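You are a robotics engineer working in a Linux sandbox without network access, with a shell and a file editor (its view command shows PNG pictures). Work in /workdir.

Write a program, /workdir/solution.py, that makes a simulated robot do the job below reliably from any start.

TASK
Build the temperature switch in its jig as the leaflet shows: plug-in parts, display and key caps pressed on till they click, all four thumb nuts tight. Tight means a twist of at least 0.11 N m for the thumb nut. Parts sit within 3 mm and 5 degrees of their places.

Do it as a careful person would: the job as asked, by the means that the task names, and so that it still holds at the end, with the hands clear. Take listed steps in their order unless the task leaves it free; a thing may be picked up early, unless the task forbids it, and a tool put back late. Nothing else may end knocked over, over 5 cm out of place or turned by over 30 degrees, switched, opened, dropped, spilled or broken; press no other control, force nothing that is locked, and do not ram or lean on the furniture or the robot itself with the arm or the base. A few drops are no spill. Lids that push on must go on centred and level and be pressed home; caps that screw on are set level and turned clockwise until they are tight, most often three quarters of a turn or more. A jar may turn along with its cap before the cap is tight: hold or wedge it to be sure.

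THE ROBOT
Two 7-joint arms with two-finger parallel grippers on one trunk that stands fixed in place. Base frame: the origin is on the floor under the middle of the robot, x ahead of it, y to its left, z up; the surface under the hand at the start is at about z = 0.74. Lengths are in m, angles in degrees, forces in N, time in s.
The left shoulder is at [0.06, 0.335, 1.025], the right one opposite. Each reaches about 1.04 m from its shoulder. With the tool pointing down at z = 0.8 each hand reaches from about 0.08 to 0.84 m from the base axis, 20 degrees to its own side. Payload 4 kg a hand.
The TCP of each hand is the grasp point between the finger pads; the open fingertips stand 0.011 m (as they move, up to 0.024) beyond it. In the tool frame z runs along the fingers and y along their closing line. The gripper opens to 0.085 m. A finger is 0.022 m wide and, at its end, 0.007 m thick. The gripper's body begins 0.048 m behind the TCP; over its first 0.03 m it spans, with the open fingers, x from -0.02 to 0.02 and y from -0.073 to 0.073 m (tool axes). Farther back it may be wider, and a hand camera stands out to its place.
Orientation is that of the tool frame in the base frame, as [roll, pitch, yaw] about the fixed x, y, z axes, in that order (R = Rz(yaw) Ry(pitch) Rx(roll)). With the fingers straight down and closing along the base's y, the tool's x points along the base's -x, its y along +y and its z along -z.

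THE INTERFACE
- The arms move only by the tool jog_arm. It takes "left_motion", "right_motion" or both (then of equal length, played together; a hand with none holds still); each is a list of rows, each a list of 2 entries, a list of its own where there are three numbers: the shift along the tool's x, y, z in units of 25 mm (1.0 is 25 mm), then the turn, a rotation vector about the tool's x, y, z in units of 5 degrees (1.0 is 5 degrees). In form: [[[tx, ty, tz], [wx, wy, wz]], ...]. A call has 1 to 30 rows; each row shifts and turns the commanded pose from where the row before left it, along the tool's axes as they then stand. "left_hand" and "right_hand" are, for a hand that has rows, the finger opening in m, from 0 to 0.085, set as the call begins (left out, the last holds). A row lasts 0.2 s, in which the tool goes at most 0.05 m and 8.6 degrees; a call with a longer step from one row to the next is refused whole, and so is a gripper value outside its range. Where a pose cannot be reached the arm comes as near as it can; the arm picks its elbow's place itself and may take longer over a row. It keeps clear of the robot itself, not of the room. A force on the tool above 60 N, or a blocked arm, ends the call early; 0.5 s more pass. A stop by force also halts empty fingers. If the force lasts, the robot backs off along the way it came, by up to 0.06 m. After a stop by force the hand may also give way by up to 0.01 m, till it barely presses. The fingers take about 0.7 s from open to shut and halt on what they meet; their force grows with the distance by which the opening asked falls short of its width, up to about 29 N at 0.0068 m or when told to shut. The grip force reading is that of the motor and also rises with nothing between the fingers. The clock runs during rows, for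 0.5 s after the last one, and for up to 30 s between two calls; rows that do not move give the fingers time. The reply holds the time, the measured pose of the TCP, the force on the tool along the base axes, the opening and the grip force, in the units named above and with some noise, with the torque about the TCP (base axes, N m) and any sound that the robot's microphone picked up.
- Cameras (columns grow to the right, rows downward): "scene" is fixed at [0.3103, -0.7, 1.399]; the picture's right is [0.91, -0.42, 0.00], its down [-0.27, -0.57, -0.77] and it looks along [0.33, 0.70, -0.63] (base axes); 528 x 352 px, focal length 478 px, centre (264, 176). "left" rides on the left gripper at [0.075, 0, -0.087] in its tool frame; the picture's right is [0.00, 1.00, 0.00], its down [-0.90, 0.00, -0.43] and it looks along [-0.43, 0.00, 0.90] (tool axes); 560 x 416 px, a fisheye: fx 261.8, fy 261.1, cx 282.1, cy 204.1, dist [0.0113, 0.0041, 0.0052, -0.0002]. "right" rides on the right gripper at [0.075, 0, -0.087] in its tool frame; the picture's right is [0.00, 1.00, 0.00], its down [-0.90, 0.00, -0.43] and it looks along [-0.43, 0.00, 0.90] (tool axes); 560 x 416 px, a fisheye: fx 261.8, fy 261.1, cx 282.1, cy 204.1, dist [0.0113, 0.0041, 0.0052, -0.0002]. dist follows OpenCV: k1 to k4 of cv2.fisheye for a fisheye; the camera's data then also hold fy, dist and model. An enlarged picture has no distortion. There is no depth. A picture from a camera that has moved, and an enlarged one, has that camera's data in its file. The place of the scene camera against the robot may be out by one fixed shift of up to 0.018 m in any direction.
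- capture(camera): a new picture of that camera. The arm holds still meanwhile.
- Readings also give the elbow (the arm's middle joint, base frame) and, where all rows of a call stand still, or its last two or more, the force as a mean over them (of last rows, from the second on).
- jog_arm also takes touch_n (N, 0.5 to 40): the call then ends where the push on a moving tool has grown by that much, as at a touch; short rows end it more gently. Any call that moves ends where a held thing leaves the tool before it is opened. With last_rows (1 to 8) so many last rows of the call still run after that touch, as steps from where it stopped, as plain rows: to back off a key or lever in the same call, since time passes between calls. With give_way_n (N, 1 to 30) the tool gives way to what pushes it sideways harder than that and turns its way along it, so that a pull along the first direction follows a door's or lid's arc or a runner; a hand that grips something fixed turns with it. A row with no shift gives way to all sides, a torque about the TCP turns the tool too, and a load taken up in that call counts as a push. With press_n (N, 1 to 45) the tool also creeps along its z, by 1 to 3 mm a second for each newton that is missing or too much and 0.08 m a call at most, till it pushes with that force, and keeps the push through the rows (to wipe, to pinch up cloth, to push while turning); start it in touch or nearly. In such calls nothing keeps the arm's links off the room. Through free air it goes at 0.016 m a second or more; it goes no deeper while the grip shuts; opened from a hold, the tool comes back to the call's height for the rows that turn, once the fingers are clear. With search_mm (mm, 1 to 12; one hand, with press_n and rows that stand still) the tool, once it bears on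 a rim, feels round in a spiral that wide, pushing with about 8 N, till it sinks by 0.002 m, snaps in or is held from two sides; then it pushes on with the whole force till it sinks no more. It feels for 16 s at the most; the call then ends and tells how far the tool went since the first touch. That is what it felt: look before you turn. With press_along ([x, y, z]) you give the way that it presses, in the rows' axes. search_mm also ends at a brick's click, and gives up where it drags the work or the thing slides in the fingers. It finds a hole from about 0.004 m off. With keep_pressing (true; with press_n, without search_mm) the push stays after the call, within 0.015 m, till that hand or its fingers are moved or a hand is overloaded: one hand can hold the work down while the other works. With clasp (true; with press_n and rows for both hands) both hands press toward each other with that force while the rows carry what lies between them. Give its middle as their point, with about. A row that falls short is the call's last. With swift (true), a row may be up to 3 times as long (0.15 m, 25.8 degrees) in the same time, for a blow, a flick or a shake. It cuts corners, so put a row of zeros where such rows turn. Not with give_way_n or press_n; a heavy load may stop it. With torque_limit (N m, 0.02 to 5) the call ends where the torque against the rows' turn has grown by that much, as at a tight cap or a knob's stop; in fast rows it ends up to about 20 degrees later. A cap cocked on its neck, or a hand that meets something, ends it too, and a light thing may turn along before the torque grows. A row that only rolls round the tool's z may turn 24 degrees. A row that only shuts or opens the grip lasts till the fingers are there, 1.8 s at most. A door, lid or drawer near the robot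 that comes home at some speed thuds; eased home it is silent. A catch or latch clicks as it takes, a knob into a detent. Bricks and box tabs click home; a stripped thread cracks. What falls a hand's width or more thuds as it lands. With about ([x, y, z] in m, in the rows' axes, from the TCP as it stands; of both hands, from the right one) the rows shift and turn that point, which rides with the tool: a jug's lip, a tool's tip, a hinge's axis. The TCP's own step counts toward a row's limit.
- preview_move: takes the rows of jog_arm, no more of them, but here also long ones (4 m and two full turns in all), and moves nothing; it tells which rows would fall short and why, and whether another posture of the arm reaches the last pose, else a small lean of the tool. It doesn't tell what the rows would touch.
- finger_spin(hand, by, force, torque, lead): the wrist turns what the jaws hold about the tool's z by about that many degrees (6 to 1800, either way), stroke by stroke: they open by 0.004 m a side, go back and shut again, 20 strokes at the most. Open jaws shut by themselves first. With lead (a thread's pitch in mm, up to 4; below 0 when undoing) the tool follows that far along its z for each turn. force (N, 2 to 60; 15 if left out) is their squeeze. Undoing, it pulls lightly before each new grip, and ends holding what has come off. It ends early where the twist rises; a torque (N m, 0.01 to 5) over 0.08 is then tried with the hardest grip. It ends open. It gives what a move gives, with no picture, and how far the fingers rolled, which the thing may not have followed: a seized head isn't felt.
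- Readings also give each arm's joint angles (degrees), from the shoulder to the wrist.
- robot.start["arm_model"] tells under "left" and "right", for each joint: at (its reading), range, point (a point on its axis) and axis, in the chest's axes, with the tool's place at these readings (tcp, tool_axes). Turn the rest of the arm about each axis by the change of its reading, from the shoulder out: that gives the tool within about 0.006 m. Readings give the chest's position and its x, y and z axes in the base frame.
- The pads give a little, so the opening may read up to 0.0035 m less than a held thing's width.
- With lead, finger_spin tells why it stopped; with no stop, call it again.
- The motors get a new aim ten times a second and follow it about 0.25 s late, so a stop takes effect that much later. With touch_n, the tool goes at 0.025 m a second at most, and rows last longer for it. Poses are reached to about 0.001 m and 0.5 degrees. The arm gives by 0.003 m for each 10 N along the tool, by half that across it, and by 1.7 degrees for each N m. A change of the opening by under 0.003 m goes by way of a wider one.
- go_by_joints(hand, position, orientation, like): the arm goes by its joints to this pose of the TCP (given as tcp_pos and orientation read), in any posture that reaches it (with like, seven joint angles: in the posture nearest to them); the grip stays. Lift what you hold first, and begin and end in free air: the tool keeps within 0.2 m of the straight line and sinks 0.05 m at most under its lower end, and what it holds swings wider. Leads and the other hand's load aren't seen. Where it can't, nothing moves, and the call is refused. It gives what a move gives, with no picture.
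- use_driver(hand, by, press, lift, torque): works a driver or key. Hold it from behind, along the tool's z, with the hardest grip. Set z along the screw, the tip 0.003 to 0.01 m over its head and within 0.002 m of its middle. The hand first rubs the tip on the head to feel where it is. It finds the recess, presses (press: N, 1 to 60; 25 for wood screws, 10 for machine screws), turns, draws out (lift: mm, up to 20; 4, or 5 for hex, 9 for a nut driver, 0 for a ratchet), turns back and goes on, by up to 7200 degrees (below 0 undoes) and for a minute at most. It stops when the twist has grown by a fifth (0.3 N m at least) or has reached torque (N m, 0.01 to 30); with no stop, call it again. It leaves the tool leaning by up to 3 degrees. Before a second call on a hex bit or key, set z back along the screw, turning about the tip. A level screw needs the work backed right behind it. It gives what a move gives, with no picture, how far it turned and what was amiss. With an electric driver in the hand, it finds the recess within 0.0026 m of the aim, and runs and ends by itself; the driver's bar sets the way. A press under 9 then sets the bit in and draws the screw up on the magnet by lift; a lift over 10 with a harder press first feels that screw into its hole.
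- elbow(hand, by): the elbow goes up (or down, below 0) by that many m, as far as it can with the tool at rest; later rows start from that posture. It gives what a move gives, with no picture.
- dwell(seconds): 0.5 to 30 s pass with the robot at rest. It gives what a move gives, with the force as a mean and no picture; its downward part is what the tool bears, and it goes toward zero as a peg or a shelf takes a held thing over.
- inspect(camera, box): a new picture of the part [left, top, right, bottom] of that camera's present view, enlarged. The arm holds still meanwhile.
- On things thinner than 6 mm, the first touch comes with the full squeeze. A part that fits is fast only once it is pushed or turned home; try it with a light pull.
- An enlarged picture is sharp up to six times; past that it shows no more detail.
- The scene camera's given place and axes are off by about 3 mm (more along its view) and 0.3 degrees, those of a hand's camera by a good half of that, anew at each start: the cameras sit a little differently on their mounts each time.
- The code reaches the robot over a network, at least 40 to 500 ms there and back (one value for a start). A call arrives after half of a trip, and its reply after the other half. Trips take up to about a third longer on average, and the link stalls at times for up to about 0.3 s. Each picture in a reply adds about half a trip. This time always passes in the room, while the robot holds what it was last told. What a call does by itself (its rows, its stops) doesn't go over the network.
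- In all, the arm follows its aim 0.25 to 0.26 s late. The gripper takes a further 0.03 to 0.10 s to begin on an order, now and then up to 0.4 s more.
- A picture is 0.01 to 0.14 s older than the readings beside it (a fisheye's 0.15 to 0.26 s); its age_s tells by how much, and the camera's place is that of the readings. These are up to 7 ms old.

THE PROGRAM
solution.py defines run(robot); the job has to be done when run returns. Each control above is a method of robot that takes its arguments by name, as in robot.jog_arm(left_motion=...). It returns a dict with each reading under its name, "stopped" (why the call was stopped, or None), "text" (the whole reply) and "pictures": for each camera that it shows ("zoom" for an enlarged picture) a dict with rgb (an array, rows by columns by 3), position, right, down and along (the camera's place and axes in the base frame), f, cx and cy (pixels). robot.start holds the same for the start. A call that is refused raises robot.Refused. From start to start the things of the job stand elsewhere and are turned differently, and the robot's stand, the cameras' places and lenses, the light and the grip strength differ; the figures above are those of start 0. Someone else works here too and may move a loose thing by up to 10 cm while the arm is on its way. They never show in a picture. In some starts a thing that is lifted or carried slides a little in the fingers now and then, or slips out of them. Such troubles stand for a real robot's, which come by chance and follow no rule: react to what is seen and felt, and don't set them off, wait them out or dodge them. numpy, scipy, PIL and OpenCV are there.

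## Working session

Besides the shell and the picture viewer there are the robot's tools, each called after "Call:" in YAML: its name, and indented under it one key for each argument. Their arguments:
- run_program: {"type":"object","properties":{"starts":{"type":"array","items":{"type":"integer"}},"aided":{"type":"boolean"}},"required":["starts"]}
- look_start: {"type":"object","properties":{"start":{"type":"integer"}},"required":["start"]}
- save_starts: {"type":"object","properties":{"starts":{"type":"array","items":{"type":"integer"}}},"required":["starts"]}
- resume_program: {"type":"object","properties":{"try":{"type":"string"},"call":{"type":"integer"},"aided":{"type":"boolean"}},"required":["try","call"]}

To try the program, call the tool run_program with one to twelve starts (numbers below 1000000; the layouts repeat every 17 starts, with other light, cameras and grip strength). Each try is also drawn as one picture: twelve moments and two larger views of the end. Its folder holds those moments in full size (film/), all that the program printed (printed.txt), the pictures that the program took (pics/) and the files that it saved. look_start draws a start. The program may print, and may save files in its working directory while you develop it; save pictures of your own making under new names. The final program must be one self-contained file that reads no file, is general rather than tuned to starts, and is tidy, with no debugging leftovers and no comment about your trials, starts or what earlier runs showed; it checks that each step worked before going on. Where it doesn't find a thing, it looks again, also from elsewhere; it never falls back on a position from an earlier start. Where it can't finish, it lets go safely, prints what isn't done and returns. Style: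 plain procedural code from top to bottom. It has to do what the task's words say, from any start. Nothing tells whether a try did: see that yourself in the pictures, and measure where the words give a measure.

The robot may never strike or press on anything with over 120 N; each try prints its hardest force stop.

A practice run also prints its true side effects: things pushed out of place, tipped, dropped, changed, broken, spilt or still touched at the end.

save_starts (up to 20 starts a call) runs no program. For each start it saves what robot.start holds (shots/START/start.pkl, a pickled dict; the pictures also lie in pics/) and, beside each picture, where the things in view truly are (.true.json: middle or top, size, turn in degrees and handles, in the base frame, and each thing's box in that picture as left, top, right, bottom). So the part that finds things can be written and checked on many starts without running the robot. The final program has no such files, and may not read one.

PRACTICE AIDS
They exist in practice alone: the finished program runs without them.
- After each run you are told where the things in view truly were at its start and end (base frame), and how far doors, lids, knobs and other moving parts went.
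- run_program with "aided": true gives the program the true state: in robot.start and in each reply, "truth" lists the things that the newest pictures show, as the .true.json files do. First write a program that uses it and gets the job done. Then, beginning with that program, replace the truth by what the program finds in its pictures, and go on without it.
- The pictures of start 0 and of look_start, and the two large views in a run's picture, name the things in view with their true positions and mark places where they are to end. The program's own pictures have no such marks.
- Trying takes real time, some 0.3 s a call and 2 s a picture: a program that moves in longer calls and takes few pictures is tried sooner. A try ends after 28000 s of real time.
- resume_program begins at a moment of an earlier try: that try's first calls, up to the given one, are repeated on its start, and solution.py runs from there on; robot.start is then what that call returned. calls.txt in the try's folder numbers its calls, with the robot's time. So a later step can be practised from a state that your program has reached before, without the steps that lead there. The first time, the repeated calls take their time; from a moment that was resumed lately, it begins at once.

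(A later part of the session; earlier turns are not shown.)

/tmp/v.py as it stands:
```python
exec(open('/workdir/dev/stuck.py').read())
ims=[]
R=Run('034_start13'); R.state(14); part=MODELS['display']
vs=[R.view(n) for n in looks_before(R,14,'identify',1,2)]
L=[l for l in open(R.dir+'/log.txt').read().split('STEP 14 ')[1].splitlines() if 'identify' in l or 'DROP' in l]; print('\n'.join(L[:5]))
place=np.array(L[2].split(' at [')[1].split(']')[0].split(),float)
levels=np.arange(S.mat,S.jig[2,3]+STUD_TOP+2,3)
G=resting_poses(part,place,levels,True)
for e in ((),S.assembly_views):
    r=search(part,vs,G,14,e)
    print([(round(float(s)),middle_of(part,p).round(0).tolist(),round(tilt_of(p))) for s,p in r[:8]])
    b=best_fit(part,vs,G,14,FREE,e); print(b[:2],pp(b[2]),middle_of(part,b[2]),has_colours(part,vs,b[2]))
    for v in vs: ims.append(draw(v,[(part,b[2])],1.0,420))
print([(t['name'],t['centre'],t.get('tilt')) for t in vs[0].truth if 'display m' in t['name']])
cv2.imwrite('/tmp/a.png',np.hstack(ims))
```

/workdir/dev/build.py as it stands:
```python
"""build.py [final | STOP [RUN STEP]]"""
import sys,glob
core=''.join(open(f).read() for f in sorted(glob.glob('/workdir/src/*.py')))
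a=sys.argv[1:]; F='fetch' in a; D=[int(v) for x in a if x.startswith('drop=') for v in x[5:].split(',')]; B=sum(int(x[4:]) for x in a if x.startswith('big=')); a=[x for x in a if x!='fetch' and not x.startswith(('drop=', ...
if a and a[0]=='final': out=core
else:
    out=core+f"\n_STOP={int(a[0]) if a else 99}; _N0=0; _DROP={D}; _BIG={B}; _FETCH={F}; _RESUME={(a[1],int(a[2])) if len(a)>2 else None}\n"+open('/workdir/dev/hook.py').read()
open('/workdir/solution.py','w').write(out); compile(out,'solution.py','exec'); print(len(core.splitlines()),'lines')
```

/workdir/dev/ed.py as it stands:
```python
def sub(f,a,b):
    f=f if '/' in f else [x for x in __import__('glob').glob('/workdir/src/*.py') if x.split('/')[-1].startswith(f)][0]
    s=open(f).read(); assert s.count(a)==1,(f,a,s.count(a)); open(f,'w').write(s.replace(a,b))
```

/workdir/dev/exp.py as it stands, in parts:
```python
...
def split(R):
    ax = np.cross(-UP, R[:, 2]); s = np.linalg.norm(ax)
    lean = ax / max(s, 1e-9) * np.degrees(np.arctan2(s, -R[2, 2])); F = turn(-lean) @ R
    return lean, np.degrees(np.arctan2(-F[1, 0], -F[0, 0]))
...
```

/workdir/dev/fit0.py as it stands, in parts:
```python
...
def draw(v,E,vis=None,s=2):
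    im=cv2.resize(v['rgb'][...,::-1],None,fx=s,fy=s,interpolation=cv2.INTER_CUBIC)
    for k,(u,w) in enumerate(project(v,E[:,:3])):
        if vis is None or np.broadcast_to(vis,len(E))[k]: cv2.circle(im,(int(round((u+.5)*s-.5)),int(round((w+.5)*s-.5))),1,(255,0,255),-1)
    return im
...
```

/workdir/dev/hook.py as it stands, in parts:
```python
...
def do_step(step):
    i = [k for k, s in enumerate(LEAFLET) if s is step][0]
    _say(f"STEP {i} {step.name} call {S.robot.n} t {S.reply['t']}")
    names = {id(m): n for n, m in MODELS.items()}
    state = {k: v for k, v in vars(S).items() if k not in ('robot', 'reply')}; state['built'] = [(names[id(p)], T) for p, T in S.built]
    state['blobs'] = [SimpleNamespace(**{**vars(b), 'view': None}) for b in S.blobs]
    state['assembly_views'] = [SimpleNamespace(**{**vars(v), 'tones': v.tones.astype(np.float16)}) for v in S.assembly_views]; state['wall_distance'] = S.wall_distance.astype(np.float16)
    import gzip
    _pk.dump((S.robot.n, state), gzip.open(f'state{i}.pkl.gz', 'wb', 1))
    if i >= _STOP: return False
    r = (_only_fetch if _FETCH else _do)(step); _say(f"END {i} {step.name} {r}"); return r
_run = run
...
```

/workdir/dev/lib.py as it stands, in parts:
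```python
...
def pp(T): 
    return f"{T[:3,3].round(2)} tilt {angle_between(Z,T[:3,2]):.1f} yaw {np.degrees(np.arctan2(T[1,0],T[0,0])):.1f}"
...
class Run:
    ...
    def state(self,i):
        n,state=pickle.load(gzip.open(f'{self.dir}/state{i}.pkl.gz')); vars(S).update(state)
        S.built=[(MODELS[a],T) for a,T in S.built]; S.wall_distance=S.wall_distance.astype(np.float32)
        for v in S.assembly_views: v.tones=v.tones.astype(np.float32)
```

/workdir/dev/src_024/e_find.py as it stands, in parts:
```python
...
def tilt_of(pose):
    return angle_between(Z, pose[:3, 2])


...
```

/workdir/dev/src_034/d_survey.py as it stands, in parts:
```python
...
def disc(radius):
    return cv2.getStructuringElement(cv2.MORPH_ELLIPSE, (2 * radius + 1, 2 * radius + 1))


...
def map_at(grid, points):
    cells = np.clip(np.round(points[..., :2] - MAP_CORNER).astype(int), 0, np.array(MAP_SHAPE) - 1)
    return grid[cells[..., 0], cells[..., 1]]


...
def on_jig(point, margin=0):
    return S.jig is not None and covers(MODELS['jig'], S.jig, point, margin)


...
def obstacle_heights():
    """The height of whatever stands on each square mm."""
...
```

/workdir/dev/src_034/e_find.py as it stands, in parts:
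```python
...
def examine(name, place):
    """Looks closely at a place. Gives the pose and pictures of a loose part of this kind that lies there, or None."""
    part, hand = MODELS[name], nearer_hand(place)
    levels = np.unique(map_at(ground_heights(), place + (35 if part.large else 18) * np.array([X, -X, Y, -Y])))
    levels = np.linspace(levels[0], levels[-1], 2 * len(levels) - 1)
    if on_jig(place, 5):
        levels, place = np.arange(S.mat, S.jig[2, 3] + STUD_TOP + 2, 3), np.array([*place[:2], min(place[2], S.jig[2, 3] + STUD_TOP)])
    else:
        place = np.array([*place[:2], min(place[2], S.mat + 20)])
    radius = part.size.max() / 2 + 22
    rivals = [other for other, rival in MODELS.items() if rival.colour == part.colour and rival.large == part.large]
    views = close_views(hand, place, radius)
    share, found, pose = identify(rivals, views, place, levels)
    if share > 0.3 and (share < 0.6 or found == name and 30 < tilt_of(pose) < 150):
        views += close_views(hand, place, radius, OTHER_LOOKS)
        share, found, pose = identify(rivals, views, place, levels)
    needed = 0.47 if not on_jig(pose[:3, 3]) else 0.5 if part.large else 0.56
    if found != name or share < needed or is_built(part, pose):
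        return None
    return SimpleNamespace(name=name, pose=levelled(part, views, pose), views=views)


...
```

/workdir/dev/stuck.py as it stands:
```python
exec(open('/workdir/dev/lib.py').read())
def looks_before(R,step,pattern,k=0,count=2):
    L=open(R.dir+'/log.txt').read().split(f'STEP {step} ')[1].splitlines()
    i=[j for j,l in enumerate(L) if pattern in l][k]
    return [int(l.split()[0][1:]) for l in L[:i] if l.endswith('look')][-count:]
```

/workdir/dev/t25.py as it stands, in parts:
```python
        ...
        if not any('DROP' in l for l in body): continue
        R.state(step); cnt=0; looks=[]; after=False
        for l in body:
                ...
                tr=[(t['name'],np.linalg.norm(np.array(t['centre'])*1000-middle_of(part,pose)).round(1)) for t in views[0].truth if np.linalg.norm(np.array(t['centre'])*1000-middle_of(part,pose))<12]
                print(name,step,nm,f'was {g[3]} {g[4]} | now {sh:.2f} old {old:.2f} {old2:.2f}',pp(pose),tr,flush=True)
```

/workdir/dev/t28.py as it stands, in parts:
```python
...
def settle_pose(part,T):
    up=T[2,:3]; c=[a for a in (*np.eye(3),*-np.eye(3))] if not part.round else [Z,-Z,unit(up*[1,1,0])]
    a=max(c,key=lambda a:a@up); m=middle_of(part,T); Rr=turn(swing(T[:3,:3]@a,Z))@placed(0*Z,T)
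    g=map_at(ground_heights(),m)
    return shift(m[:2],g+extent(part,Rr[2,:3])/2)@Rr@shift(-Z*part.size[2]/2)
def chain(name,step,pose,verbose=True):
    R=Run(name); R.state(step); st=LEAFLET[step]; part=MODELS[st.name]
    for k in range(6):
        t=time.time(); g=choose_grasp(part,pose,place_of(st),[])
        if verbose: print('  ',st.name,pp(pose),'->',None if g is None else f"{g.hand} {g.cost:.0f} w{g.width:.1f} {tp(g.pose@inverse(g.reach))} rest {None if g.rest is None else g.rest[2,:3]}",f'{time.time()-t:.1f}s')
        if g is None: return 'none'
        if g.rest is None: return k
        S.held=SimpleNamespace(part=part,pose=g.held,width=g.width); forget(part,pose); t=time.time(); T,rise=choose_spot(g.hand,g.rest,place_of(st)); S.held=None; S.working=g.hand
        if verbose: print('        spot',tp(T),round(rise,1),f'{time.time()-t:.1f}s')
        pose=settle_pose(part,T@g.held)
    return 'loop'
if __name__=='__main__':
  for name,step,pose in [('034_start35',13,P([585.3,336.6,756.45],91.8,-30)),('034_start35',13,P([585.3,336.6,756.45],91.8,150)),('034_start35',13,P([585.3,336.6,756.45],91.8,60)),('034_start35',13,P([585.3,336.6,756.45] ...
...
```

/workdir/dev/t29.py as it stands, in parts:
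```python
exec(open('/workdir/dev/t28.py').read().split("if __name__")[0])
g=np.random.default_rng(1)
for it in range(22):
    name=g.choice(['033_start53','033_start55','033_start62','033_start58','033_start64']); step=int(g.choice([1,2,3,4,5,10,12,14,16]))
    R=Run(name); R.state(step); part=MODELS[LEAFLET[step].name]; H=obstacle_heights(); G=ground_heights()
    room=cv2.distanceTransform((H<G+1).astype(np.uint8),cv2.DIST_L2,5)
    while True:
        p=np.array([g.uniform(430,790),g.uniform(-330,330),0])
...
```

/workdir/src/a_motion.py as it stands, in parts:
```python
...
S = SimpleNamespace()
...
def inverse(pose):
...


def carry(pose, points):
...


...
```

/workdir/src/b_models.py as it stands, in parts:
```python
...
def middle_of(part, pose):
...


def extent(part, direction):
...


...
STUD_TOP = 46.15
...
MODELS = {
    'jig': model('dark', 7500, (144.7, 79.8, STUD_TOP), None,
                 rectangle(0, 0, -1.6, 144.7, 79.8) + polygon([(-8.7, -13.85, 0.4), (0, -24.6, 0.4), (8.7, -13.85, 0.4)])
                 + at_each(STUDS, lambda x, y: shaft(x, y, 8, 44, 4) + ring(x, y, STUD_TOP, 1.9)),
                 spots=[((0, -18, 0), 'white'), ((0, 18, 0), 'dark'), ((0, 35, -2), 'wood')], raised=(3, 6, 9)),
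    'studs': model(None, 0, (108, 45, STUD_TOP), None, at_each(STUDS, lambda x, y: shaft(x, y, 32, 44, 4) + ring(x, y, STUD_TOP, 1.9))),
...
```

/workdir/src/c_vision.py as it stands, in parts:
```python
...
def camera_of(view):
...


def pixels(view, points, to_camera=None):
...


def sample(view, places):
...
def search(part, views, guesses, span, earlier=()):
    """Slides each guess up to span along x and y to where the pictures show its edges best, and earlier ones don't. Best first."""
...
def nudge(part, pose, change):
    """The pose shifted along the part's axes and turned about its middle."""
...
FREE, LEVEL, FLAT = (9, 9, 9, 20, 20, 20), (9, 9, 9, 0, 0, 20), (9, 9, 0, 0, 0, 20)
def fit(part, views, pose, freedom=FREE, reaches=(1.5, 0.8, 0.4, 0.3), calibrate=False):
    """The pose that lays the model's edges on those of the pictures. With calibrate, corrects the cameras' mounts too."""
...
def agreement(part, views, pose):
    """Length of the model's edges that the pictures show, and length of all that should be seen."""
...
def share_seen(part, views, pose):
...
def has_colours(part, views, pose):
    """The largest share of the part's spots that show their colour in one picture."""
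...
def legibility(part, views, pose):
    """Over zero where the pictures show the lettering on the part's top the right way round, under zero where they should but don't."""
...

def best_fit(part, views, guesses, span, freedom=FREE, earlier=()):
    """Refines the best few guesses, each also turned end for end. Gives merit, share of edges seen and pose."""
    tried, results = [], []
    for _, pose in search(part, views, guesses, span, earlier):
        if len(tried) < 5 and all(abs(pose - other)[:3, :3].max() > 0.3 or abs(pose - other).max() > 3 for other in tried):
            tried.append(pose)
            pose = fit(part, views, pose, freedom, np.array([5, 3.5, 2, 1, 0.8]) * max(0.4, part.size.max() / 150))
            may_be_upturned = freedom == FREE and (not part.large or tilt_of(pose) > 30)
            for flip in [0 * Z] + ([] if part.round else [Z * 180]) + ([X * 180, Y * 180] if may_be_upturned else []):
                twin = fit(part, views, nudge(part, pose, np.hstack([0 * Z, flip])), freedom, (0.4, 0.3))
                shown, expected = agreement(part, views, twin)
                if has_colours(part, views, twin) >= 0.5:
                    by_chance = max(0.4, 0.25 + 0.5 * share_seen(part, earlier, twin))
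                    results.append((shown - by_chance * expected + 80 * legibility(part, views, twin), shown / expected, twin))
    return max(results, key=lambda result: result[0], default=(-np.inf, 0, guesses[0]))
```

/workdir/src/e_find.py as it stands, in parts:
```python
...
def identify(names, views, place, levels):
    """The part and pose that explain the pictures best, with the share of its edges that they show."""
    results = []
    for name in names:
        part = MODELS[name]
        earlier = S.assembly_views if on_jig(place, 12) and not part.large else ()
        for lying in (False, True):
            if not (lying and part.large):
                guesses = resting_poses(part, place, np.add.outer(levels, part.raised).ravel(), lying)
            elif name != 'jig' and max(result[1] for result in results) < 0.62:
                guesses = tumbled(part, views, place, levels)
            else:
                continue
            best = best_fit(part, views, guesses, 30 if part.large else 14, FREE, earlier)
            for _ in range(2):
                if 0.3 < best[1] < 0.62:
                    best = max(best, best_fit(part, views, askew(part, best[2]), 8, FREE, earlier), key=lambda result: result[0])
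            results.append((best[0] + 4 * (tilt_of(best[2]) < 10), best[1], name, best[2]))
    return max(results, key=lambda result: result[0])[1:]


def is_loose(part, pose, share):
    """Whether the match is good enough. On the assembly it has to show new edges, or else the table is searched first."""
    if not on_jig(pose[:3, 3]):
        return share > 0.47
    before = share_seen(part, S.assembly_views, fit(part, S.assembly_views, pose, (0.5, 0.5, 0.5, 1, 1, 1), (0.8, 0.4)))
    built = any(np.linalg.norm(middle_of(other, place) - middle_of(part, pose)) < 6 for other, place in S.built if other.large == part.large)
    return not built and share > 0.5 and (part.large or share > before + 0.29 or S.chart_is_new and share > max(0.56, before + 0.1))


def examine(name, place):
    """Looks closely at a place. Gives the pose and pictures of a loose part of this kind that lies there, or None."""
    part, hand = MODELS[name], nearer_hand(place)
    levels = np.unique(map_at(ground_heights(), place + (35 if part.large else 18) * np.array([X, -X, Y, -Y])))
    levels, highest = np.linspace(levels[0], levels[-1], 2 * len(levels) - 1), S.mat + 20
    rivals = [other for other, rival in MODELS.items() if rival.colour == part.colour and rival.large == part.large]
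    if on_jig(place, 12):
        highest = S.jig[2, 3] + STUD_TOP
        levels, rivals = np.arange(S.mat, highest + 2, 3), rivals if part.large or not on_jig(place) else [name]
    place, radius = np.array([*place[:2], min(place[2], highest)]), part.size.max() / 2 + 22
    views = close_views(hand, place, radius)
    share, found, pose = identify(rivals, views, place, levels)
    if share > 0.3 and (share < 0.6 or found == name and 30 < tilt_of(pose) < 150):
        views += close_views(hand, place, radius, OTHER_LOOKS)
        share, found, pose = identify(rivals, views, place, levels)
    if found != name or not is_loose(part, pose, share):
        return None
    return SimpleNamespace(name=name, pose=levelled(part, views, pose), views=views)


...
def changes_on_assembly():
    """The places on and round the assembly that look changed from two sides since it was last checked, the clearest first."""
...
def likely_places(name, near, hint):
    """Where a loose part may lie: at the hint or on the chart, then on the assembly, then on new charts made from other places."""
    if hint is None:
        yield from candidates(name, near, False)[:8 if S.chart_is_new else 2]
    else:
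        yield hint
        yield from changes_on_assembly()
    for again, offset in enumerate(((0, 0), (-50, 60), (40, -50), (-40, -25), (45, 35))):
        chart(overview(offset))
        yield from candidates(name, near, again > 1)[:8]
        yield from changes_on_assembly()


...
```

View /tmp/a.png

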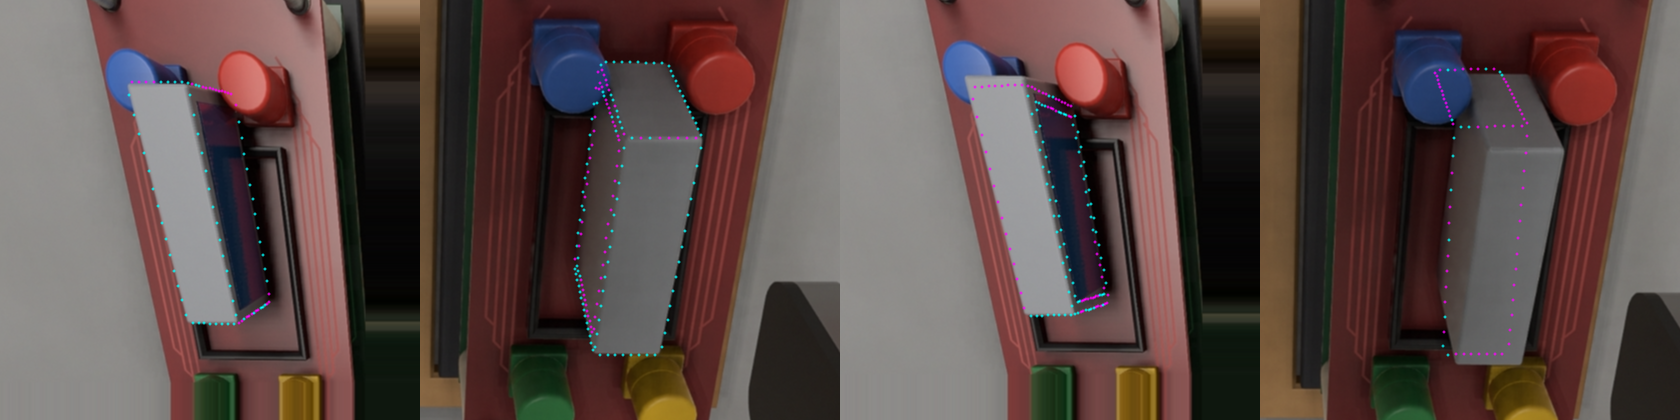

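```bash
cd /workdir; cat > /tmp/v2.py <<'E'
exec(open('/tmp/v.py').read().split("for e in")[0])
b=best_fit(part,vs,G,14)[2]
for flip in (0*Z,X*180):
    tw=fit(part,vs,nudge(part,b,np.hstack([0*Z,flip])),FREE,(.4,.3))
    print(pp(tw),agreement(part,vs,tw),[(has_colours(part,[v],tw),carry(inverse(tw),camera_of(v)[:3,3]).round()) for v in vs])
    for v in vs:
        ims.append(draw(v,[(part,tw)],2.0,480)); t=sample(v,pixels(v,carry(tw,[p for p,_ in part.spots]))[None])[0]; print((t[:,::2]-t[:,1:2]-S.cast[v.hand]).round(2).tolist())
cv2.imwrite('/tmp/a.png',np.hstack(ims))
E
python3 /tmp/v2.py
```

```text
  identify [6.0s] ['relay', 'display', 'blue cap'] 2v at [ 559.79 -124.04  759.6 ] -> display 0.77 [ 560.76 -122.9   750.83] tilt 0.3 yaw -177.0
  DROP display [-9.05 16.71] first 5
  identify [30.4s] ['relay', 'display', 'blue cap'] 2v at [581.86  35.49 802.75] -> display 0.71 [585.46  30.34 801.68] tilt 89.7 yaw -90.1
  identify [64.1s] ['relay', 'display', 'blue cap'] 4v at [581.86  35.49 802.75] -> display 0.64 [585.2   30.2  801.34] tilt 89.9 yaw -90.4
  identify [4.5s] ['relay', 'display', 'blue cap'] 2v at [ 679.55 -159.69  760.5 ] -> display 0.84 [ 678.69 -159.21  750.75] tilt 0.3 yaw -120.3
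[596.93  30.45 801.83] tilt 89.9 yaw -90.0 (np.float64(294.11253481310865), np.float64(429.2783891955062)) [(np.float64(1.0), array([-11., 147., -55.])), (np.float64(0.0), array([-101.,  136.,   45.]))]
[[0.029999999329447746, 0.009999999776482582], [0.029999999329447746, 0.019999999552965164], [-0.029999999329447746, 0.029999999329447746], [-0.019999999552965164, 0.029999999329447746]]
[[0.029999999329447746, 0.009999999776482582], [0.03999999910593033, -0.019999999552965164], [-0.009999999776482582, 0.019999999552965164], [-0.009999999776482582, 0.029999999329447746]]
[585.4   30.41 801.86] tilt 90.0 yaw -90.1 (np.float64(344.5857630876896), np.float64(434.902221580248)) [(np.float64(0.5), array([ -12., -147.,   67.])), (np.float64(1.0), array([-101., -136.,  -33.]))]
[[-0.019999999552965164, 0.029999999329447746], [-0.019999999552965164, 0.03999999910593033], [-0.5, 0.4000000059604645], [-0.3700000047683716, 0.4399999976158142]]
[[-0.009999999776482582, 0.029999999329447746], [-0.009999999776482582, 0.019999999552965164], [-0.009999999776482582, 0.029999999329447746], [-0.0, 0.029999999329447746]]
```

View /tmp/a.png

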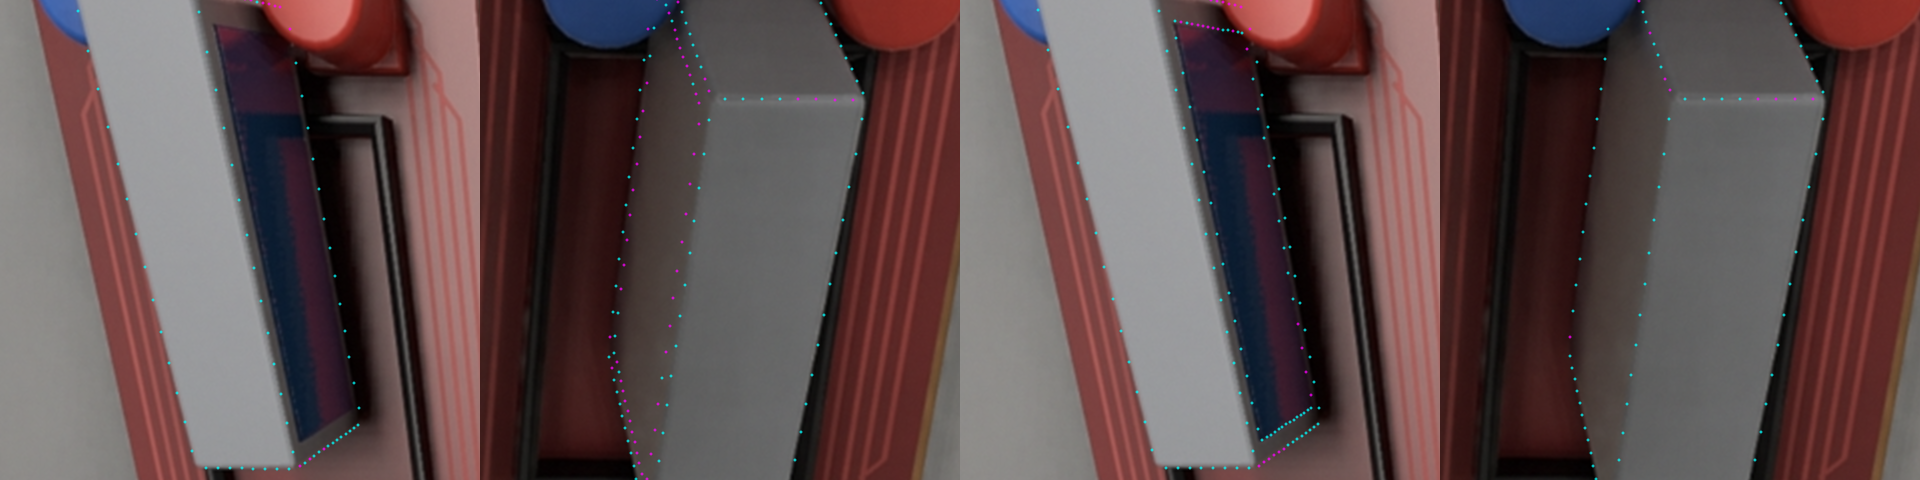

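```bash
cd /workdir; python3 - <<'E'
exec(open('/workdir/dev/ed.py').read())
s=open('/workdir/src/c_vision.py').read()
a=s.index('def best_fit(')
s=s[:a]+'''def add_distinct(poses, ranked):
    """The poses and the first five of the ranked ones that are unlike them."""
    wanted = len(poses) + 5
    for _, pose in ranked:
        if len(poses) < wanted and all(abs(pose - other)[:3, :3].max() > 0.3 or abs(pose - other).max() > 3 for other in poses):
            poses = poses + [pose]
    return poses


def best_fit(part, views, guesses, span, freedom=FREE, earlier=()):
    """Refines the best few guesses, each also turned end for end. Gives merit, share of edges seen and pose."""
    poses, results = add_distinct([], search(part, views, guesses, span)), []
    for pose in add_distinct(poses, search(part, views, guesses, span, earlier) if earlier else []):
        pose = fit(part, views, pose, freedom, np.array([5, 3.5, 2, 1, 0.8]) * max(0.4, part.size.max() / 150))
        may_be_upturned = freedom == FREE and (not part.large or tilt_of(pose) > 30)
        for flip in [0 * Z] + ([] if part.round else [Z * 180]) + ([X * 180, Y * 180] if may_be_upturned else []):
            twin = fit(part, views, nudge(part, pose, np.hstack([0 * Z, flip])), freedom, (0.7, 0.4, 0.3))
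            shown, expected = agreement(part, views, twin)
            if has_colours(part, views, twin) >= 0.5:
                by_chance = max(0.4, 0.25 + 0.5 * share_seen(part, earlier, twin))
                results.append((shown - by_chance * expected + 80 * legibility(part, views, twin), shown / expected, twin))
    return max(results, key=lambda result: result[0], default=(-np.inf, 0, guesses[0]))
'''
open('/workdir/src/c_vision.py','w').write(s)
s=open('/workdir/src/e_find.py').read()
a=s.index('def is_loose('); b=s.index('def examine(')
s=s[:a]+'''def is_loose(part, pose, share):
    """Whether the match is good enough. On the assembly a small part has to rest on something, and to show edges that are new,
    unless the table has just been searched for it."""
    middle = middle_of(part, pose)
    if not on_jig(pose[:3, 3]):
        return share > 0.47
    if any(np.linalg.norm(middle_of(other, place) - middle) < 6 for other, place in S.built if other.large == part.large):
        return False
    if part.large:
        return share > 0.5
    low, high = (map_at(spread(obstacle_heights(), disc(int(part.size.max() / 2))), middle) for spread in (cv2.erode, cv2.dilate))
    before = share_seen(part, S.assembly_views, fit(part, S.assembly_views, pose, (0.5, 0.5, 0.5, 1, 1, 1), (0.8, 0.4)))
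    return low - 3 < middle[2] - extent(part, pose[2, :3]) / 2 < high + 8 and share > max(0.55, before + (0.1 if S.chart_is_new else 0.29))


'''+s[b:]
s=s.replace('''    else:
        yield hint
        yield from changes_on_assembly()
''','''    elif on_jig(hint) and not MODELS[name].large:
        yield from sorted(changes_on_assembly(), key=lambda place: np.linalg.norm((place - hint)[:2]) > 45) + [hint]
    else:
        yield hint
        yield from changes_on_assembly()
''')
open('/workdir/src/e_find.py','w').write(s)
sub('/workdir/dev/t28.py',"        pose=settle_pose(part,T@g.held)\n","        pose=settle_pose(part,T@g.held)\n        if part.reversible and tilt_of(pose)>170: pose=nudge(part,pose,np.array([0,0,0,180,0,0]))\n")
sub('/workdir/dev/t25.py',"pp(pose),tr,flush","pp(pose),tr,is_loose(part,pose,sh),flush")
sub('/workdir/dev/t25.py',"R.state(step); cnt=0","R.state(step); S.chart_is_new=False; cnt=0")
E
sed -i 's/g.choice(\[1,2,3,4,5,10,12,14,16\])/g.choice([5,6,7,16,17,3])/; s/range(22)/range(16)/' dev/t29.py
(timeout 2000 python3 dev/t25.py > /tmp/t25b.txt 2>&1 &) ; timeout 560 python3 dev/t29.py
```

```text
033_start62 nut [ 776.93 -232.1   758.4 ] tilt 90.0 yaw -60.0 1
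033_start64 pillar [429.87 162.84 744.8 ] tilt 90.0 yaw 114.0 1
033_start64 nut [481.01 -59.18 747.3 ] tilt 90.0 yaw -30.0 2
033_start55 nut [ 694.66 -145.51  758.3 ] tilt 90.0 yaw 96.0 2
033_start62 pillar [695.4   37.26 755.9 ] tilt 90.0 yaw -24.0 1
033_start55 nut [774.72  13.84 758.3 ] tilt 90.0 yaw 54.0 2
033_start55 pillar [646.21 265.37 755.8 ] tilt 90.0 yaw 156.0 1
033_start53 nut [ 596.5  -294.23  758.2 ] tilt 90.0 yaw -168.0 1
033_start62 nut [741.97  63.58 758.4 ] tilt 90.0 yaw -66.0 1
033_start55 pillar [ 722.25 -197.07  755.8 ] tilt 90.0 yaw -54.0 1
033_start62 nut [ 493.5  -275.03  758.4 ] tilt 90.0 yaw 78.0 1
033_start64 nut [749.64 -14.86 758.3 ] tilt 90.0 yaw -48.0 1
033_start58 pillar [421.55  96.18 744.7 ] tilt 90.0 yaw 90.0 1
033_start58 pillar [ 786.45 -225.15  755.7 ] tilt 90.0 yaw -60.0 2
033_start53 pillar [757.6  -60.53 755.7 ] tilt 90.0 yaw -150.0 1
033_start62 fuse [ 661.71 -161.25  760.4 ] tilt 90.0 yaw 42.0 1
```

```bash
cd /workdir; python3 - <<'E'
exec(open('/workdir/dev/ed.py').read())
sub('e_',"S.assembly_views if on_jig(place, 12) and","S.assembly_views if on_jig(place) and")
sub('e_',"""    rivals = [other for other, rival in MODELS.items() if rival.colour == part.colour and rival.large == part.large]
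    if on_jig(place, 12):
        highest = S.jig[2, 3] + STUD_TOP
        levels, rivals = np.arange(S.mat, highest + 2, 3), rivals if part.large or not on_jig(place) else [name]
    place, radius = np.array([*place[:2], min(place[2], highest)]), part.size.max() / 2 + 22
""","""    if on_jig(place, 5):
        highest = S.jig[2, 3] + STUD_TOP
        levels = np.arange(S.mat, highest + 2, 3)
    place, radius = np.array([*place[:2], min(place[2], highest)]), part.size.max() / 2 + 22
    rivals = [other for other, rival in MODELS.items()
              if rival.colour == part.colour and rival.large == part.large and (other == name or part.large or not on_jig(place))]
""")
E
cat dev/t22.py | head -30; sleep 420; cat /tmp/t25b.txt | cut -c1-170
```

```text
# false positives of the tumbled search on the assembly / on other large things
exec(open('/workdir/dev/lib.py').read())
for name,step,pn in (('023_start54',0,'power board'),('023_start54',9,'display board'),('023_start54',15,'cover'),('023_start46',9,'display board'),('023_start46',15,'cover'),('023_start44',0,'power board'),('023_start44',15,'cover')):
    R=Run(name); R.state(step); views=S.assembly_views; place=S.jig[:3,3]+40*Z
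    levels=np.arange(S.mat,S.jig[2,3]+STUD_TOP+2,3)
    t=time.time(); share,found,pose=identify([pn],views,place,levels)
    print(name,pn,f'{time.time()-t:.0f}s',found,round(share,2),pp(pose),is_built(MODELS[pn],pose),flush=True)
034_start1 10 green cap was green cap 0.85 | now 0.85 old 0.21 0.23 [566.21  39.49 786.91] tilt 2.3 yaw 1.5 [('key cap', np.float64(0.6))] True
034_start1 10 green cap was green cap 0.73 | now 0.74 old 0.22 0.22 [565.97  39.34 786.99] tilt 3.4 yaw -42.8 [('key cap', np.float64(0.5))] True
034_start1 11 yellow cap was yellow cap 0.65 | now 0.52 old 0.32 0.36 [606.48  39.8  763.68] tilt 80.0 yaw 177.5 [] False
034_start1 11 yellow cap was yellow cap 0.72 | now 0.72 old 0.20 0.30 [593.78  87.11 792.67] tilt 91.1 yaw 89.0 [('key cap', np.float64(1.0))] True
034_start1 12 blue cap was blue cap 0.75 | now 0.75 old 0.37 0.34 [582.01  96.21 790.87] tilt 6.5 yaw -14.0 [('key cap', np.float64(0.3))] True
034_start1 13 red cap was red cap 0.53 | now 0.55 old 0.34 0.35 [616.59  95.29 777.22] tilt 80.9 yaw -85.0 [] False
034_start1 13 red cap was red cap 0.55 | now 0.53 old 0.31 0.33 [599.15 111.83 768.06] tilt 94.3 yaw 93.5 [] False
034_start10 1 connector was connector 0.65 | now 0.60 old 0.34 0.38 [ 589.89 -108.63  760.66] tilt 81.9 yaw 90.3 [] False
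034_start10 1 connector was connector 0.66 | now 0.66 old 0.23 0.38 [ 591.05 -115.75  767.22] tilt 175.7 yaw 89.7 [] False
034_start13 5 pillar was pillar 0.88 | now 0.88 old 0.16 0.15 [628.03 -34.42 777.09] tilt 179.6 yaw 15.5 [('board pillar', np.float64(0.5))] True
034_start13 6 pillar was pillar 0.79 | now 0.79 old 0.17 0.17 [581.06  75.14 784.96] tilt 179.9 yaw -141.2 [('board pillar', np.float64(1.1))] True
034_start13 7 pillar was pillar 0.82 | now 0.82 old 0.23 0.22 [602.25  72.5  763.66] tilt 0.3 yaw 169.0 [('board pillar', np.float64(0.7))] True
034_start13 8 pillar was pillar 0.83 | now 0.83 old 0.15 0.15 [554.51 -45.43 754.3 ] tilt 0.5 yaw -156.0 [('board pillar', np.float64(0.9))] True
034_start13 9 display board was display board 0.76 | now 0.76 old 0.22 0.24 [580.67  26.9  792.34] tilt 17.7 yaw -93.1 [('display board', np.float64(4.1))] True
034_start13 10 green cap was connector 0.50 | now 0.46 old 0.31 0.42 [575.17 -10.9  797.53] tilt 127.2 yaw 34.7 [] False
034_start13 11 yellow cap was yellow cap 0.60 | now 0.58 old 0.30 0.33 [592.12   0.16 811.14] tilt 88.6 yaw 90.9 [] False
034_start13 11 yellow cap was yellow cap 0.51 | now 0.47 old 0.31 0.42 [612.35  -2.18 762.09] tilt 87.1 yaw 1.2 [] False
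034_start13 12 blue cap was relay 0.55 | now 0.61 old 0.25 0.45 [574.33  47.24 777.1 ] tilt 88.1 yaw 91.5 [] False
034_start13 12 blue cap was relay 0.56 | now 0.72 old 0.20 0.21 [587.1   50.07 791.99] tilt 71.9 yaw 116.1 [('key cap', np.float64(0.6))] True
034_start13 13 red cap was red cap 0.61 | now 0.60 old 0.29 0.35 [624.61  72.06 777.47] tilt 64.3 yaw -93.8 [('board pillar', np.float64(9.7))] False
034_start13 14 display was display 0.71 | now 0.79 old 0.25 0.25 [585.4   30.4  801.86] tilt 90.0 yaw -90.1 [('display module', np.float64(0.5))] True
034_start13 14 display was display 0.64 | now 0.64 old 0.28 0.32 [585.2   30.22 801.35] tilt 89.9 yaw 89.6 [('display module', np.float64(0.7))] True
034_start13 16 nut was nut 0.70 | now 0.69 old 0.20 0.24 [628.07 -48.89 755.22] tilt 0.5 yaw 4.0 [] True
034_start13 18 nut was yellow cap 0.62 | now 0.53 old 0.19 0.20 [586.33  57.67 799.78] tilt 79.2 yaw -41.5 [] False
034_start35 1 connector was connector 0.62 | now 0.68 old 0.29 0.40 [589.03  31.95 773.37] tilt 174.1 yaw -89.7 [] False
034_start35 1 connector was connector 0.64 | now 0.54 old 0.29 0.31 [591.54  27.52 764.7 ] tilt 85.6 yaw -89.2 [] False
034_start35 2 buzzer was buzzer 0.60 | now 0.50 old 0.23 0.27 [587.02  85.95 808.03] tilt 161.1 yaw -6.8 [] False
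034_start35 2 buzzer was buzzer 0.70 | now 0.71 old 0.23 0.26 [589.76 104.08 778.68] tilt 177.9 yaw -4.3 [('buzzer', np.float64(0.2))] True
034_start35 3 fuse was fuse 0.84 | now 0.84 old 0.26 0.37 [593.77  89.98 764.13] tilt 1.0 yaw 90.3 [('blade fuse', np.float64(0.2))] True
034_start35 5 pillar was pillar 0.87 | now 0.88 old 0.16 0.15 [599.85   1.49 754.76] tilt 0.2 yaw 136.6 [('board pillar', np.float64(0.6))] True
034_start35 6 pillar was pillar 0.88 | now 0.88 old 0.12 0.13 [555.22 113.32 755.03] tilt 0.2 yaw -35.5 [('board pillar', np.float64(0.4))] True
034_start35 9 display board was display board 0.67 | now 0.67 old 0.20 0.23 [585.44  74.33 792.46] tilt 35.9 yaw -89.9 [('display board', np.float64(3.6))] True
```

```bash
cd /workdir; pkill -f t25.py; python3 - <<'E'
exec(open('/workdir/dev/ed.py').read())
sub('/workdir/dev/hook.py',"    if i >= _STOP: return False\n","    if i >= _STOP or _DROP and _rng and i >= _rng[1] + (8 if _rng[1] < 5 else 10): return False\n")
E
cp -r src dev/src_035; python3 dev/build.py drop=1,10,10
```

```text
1480 lines
```

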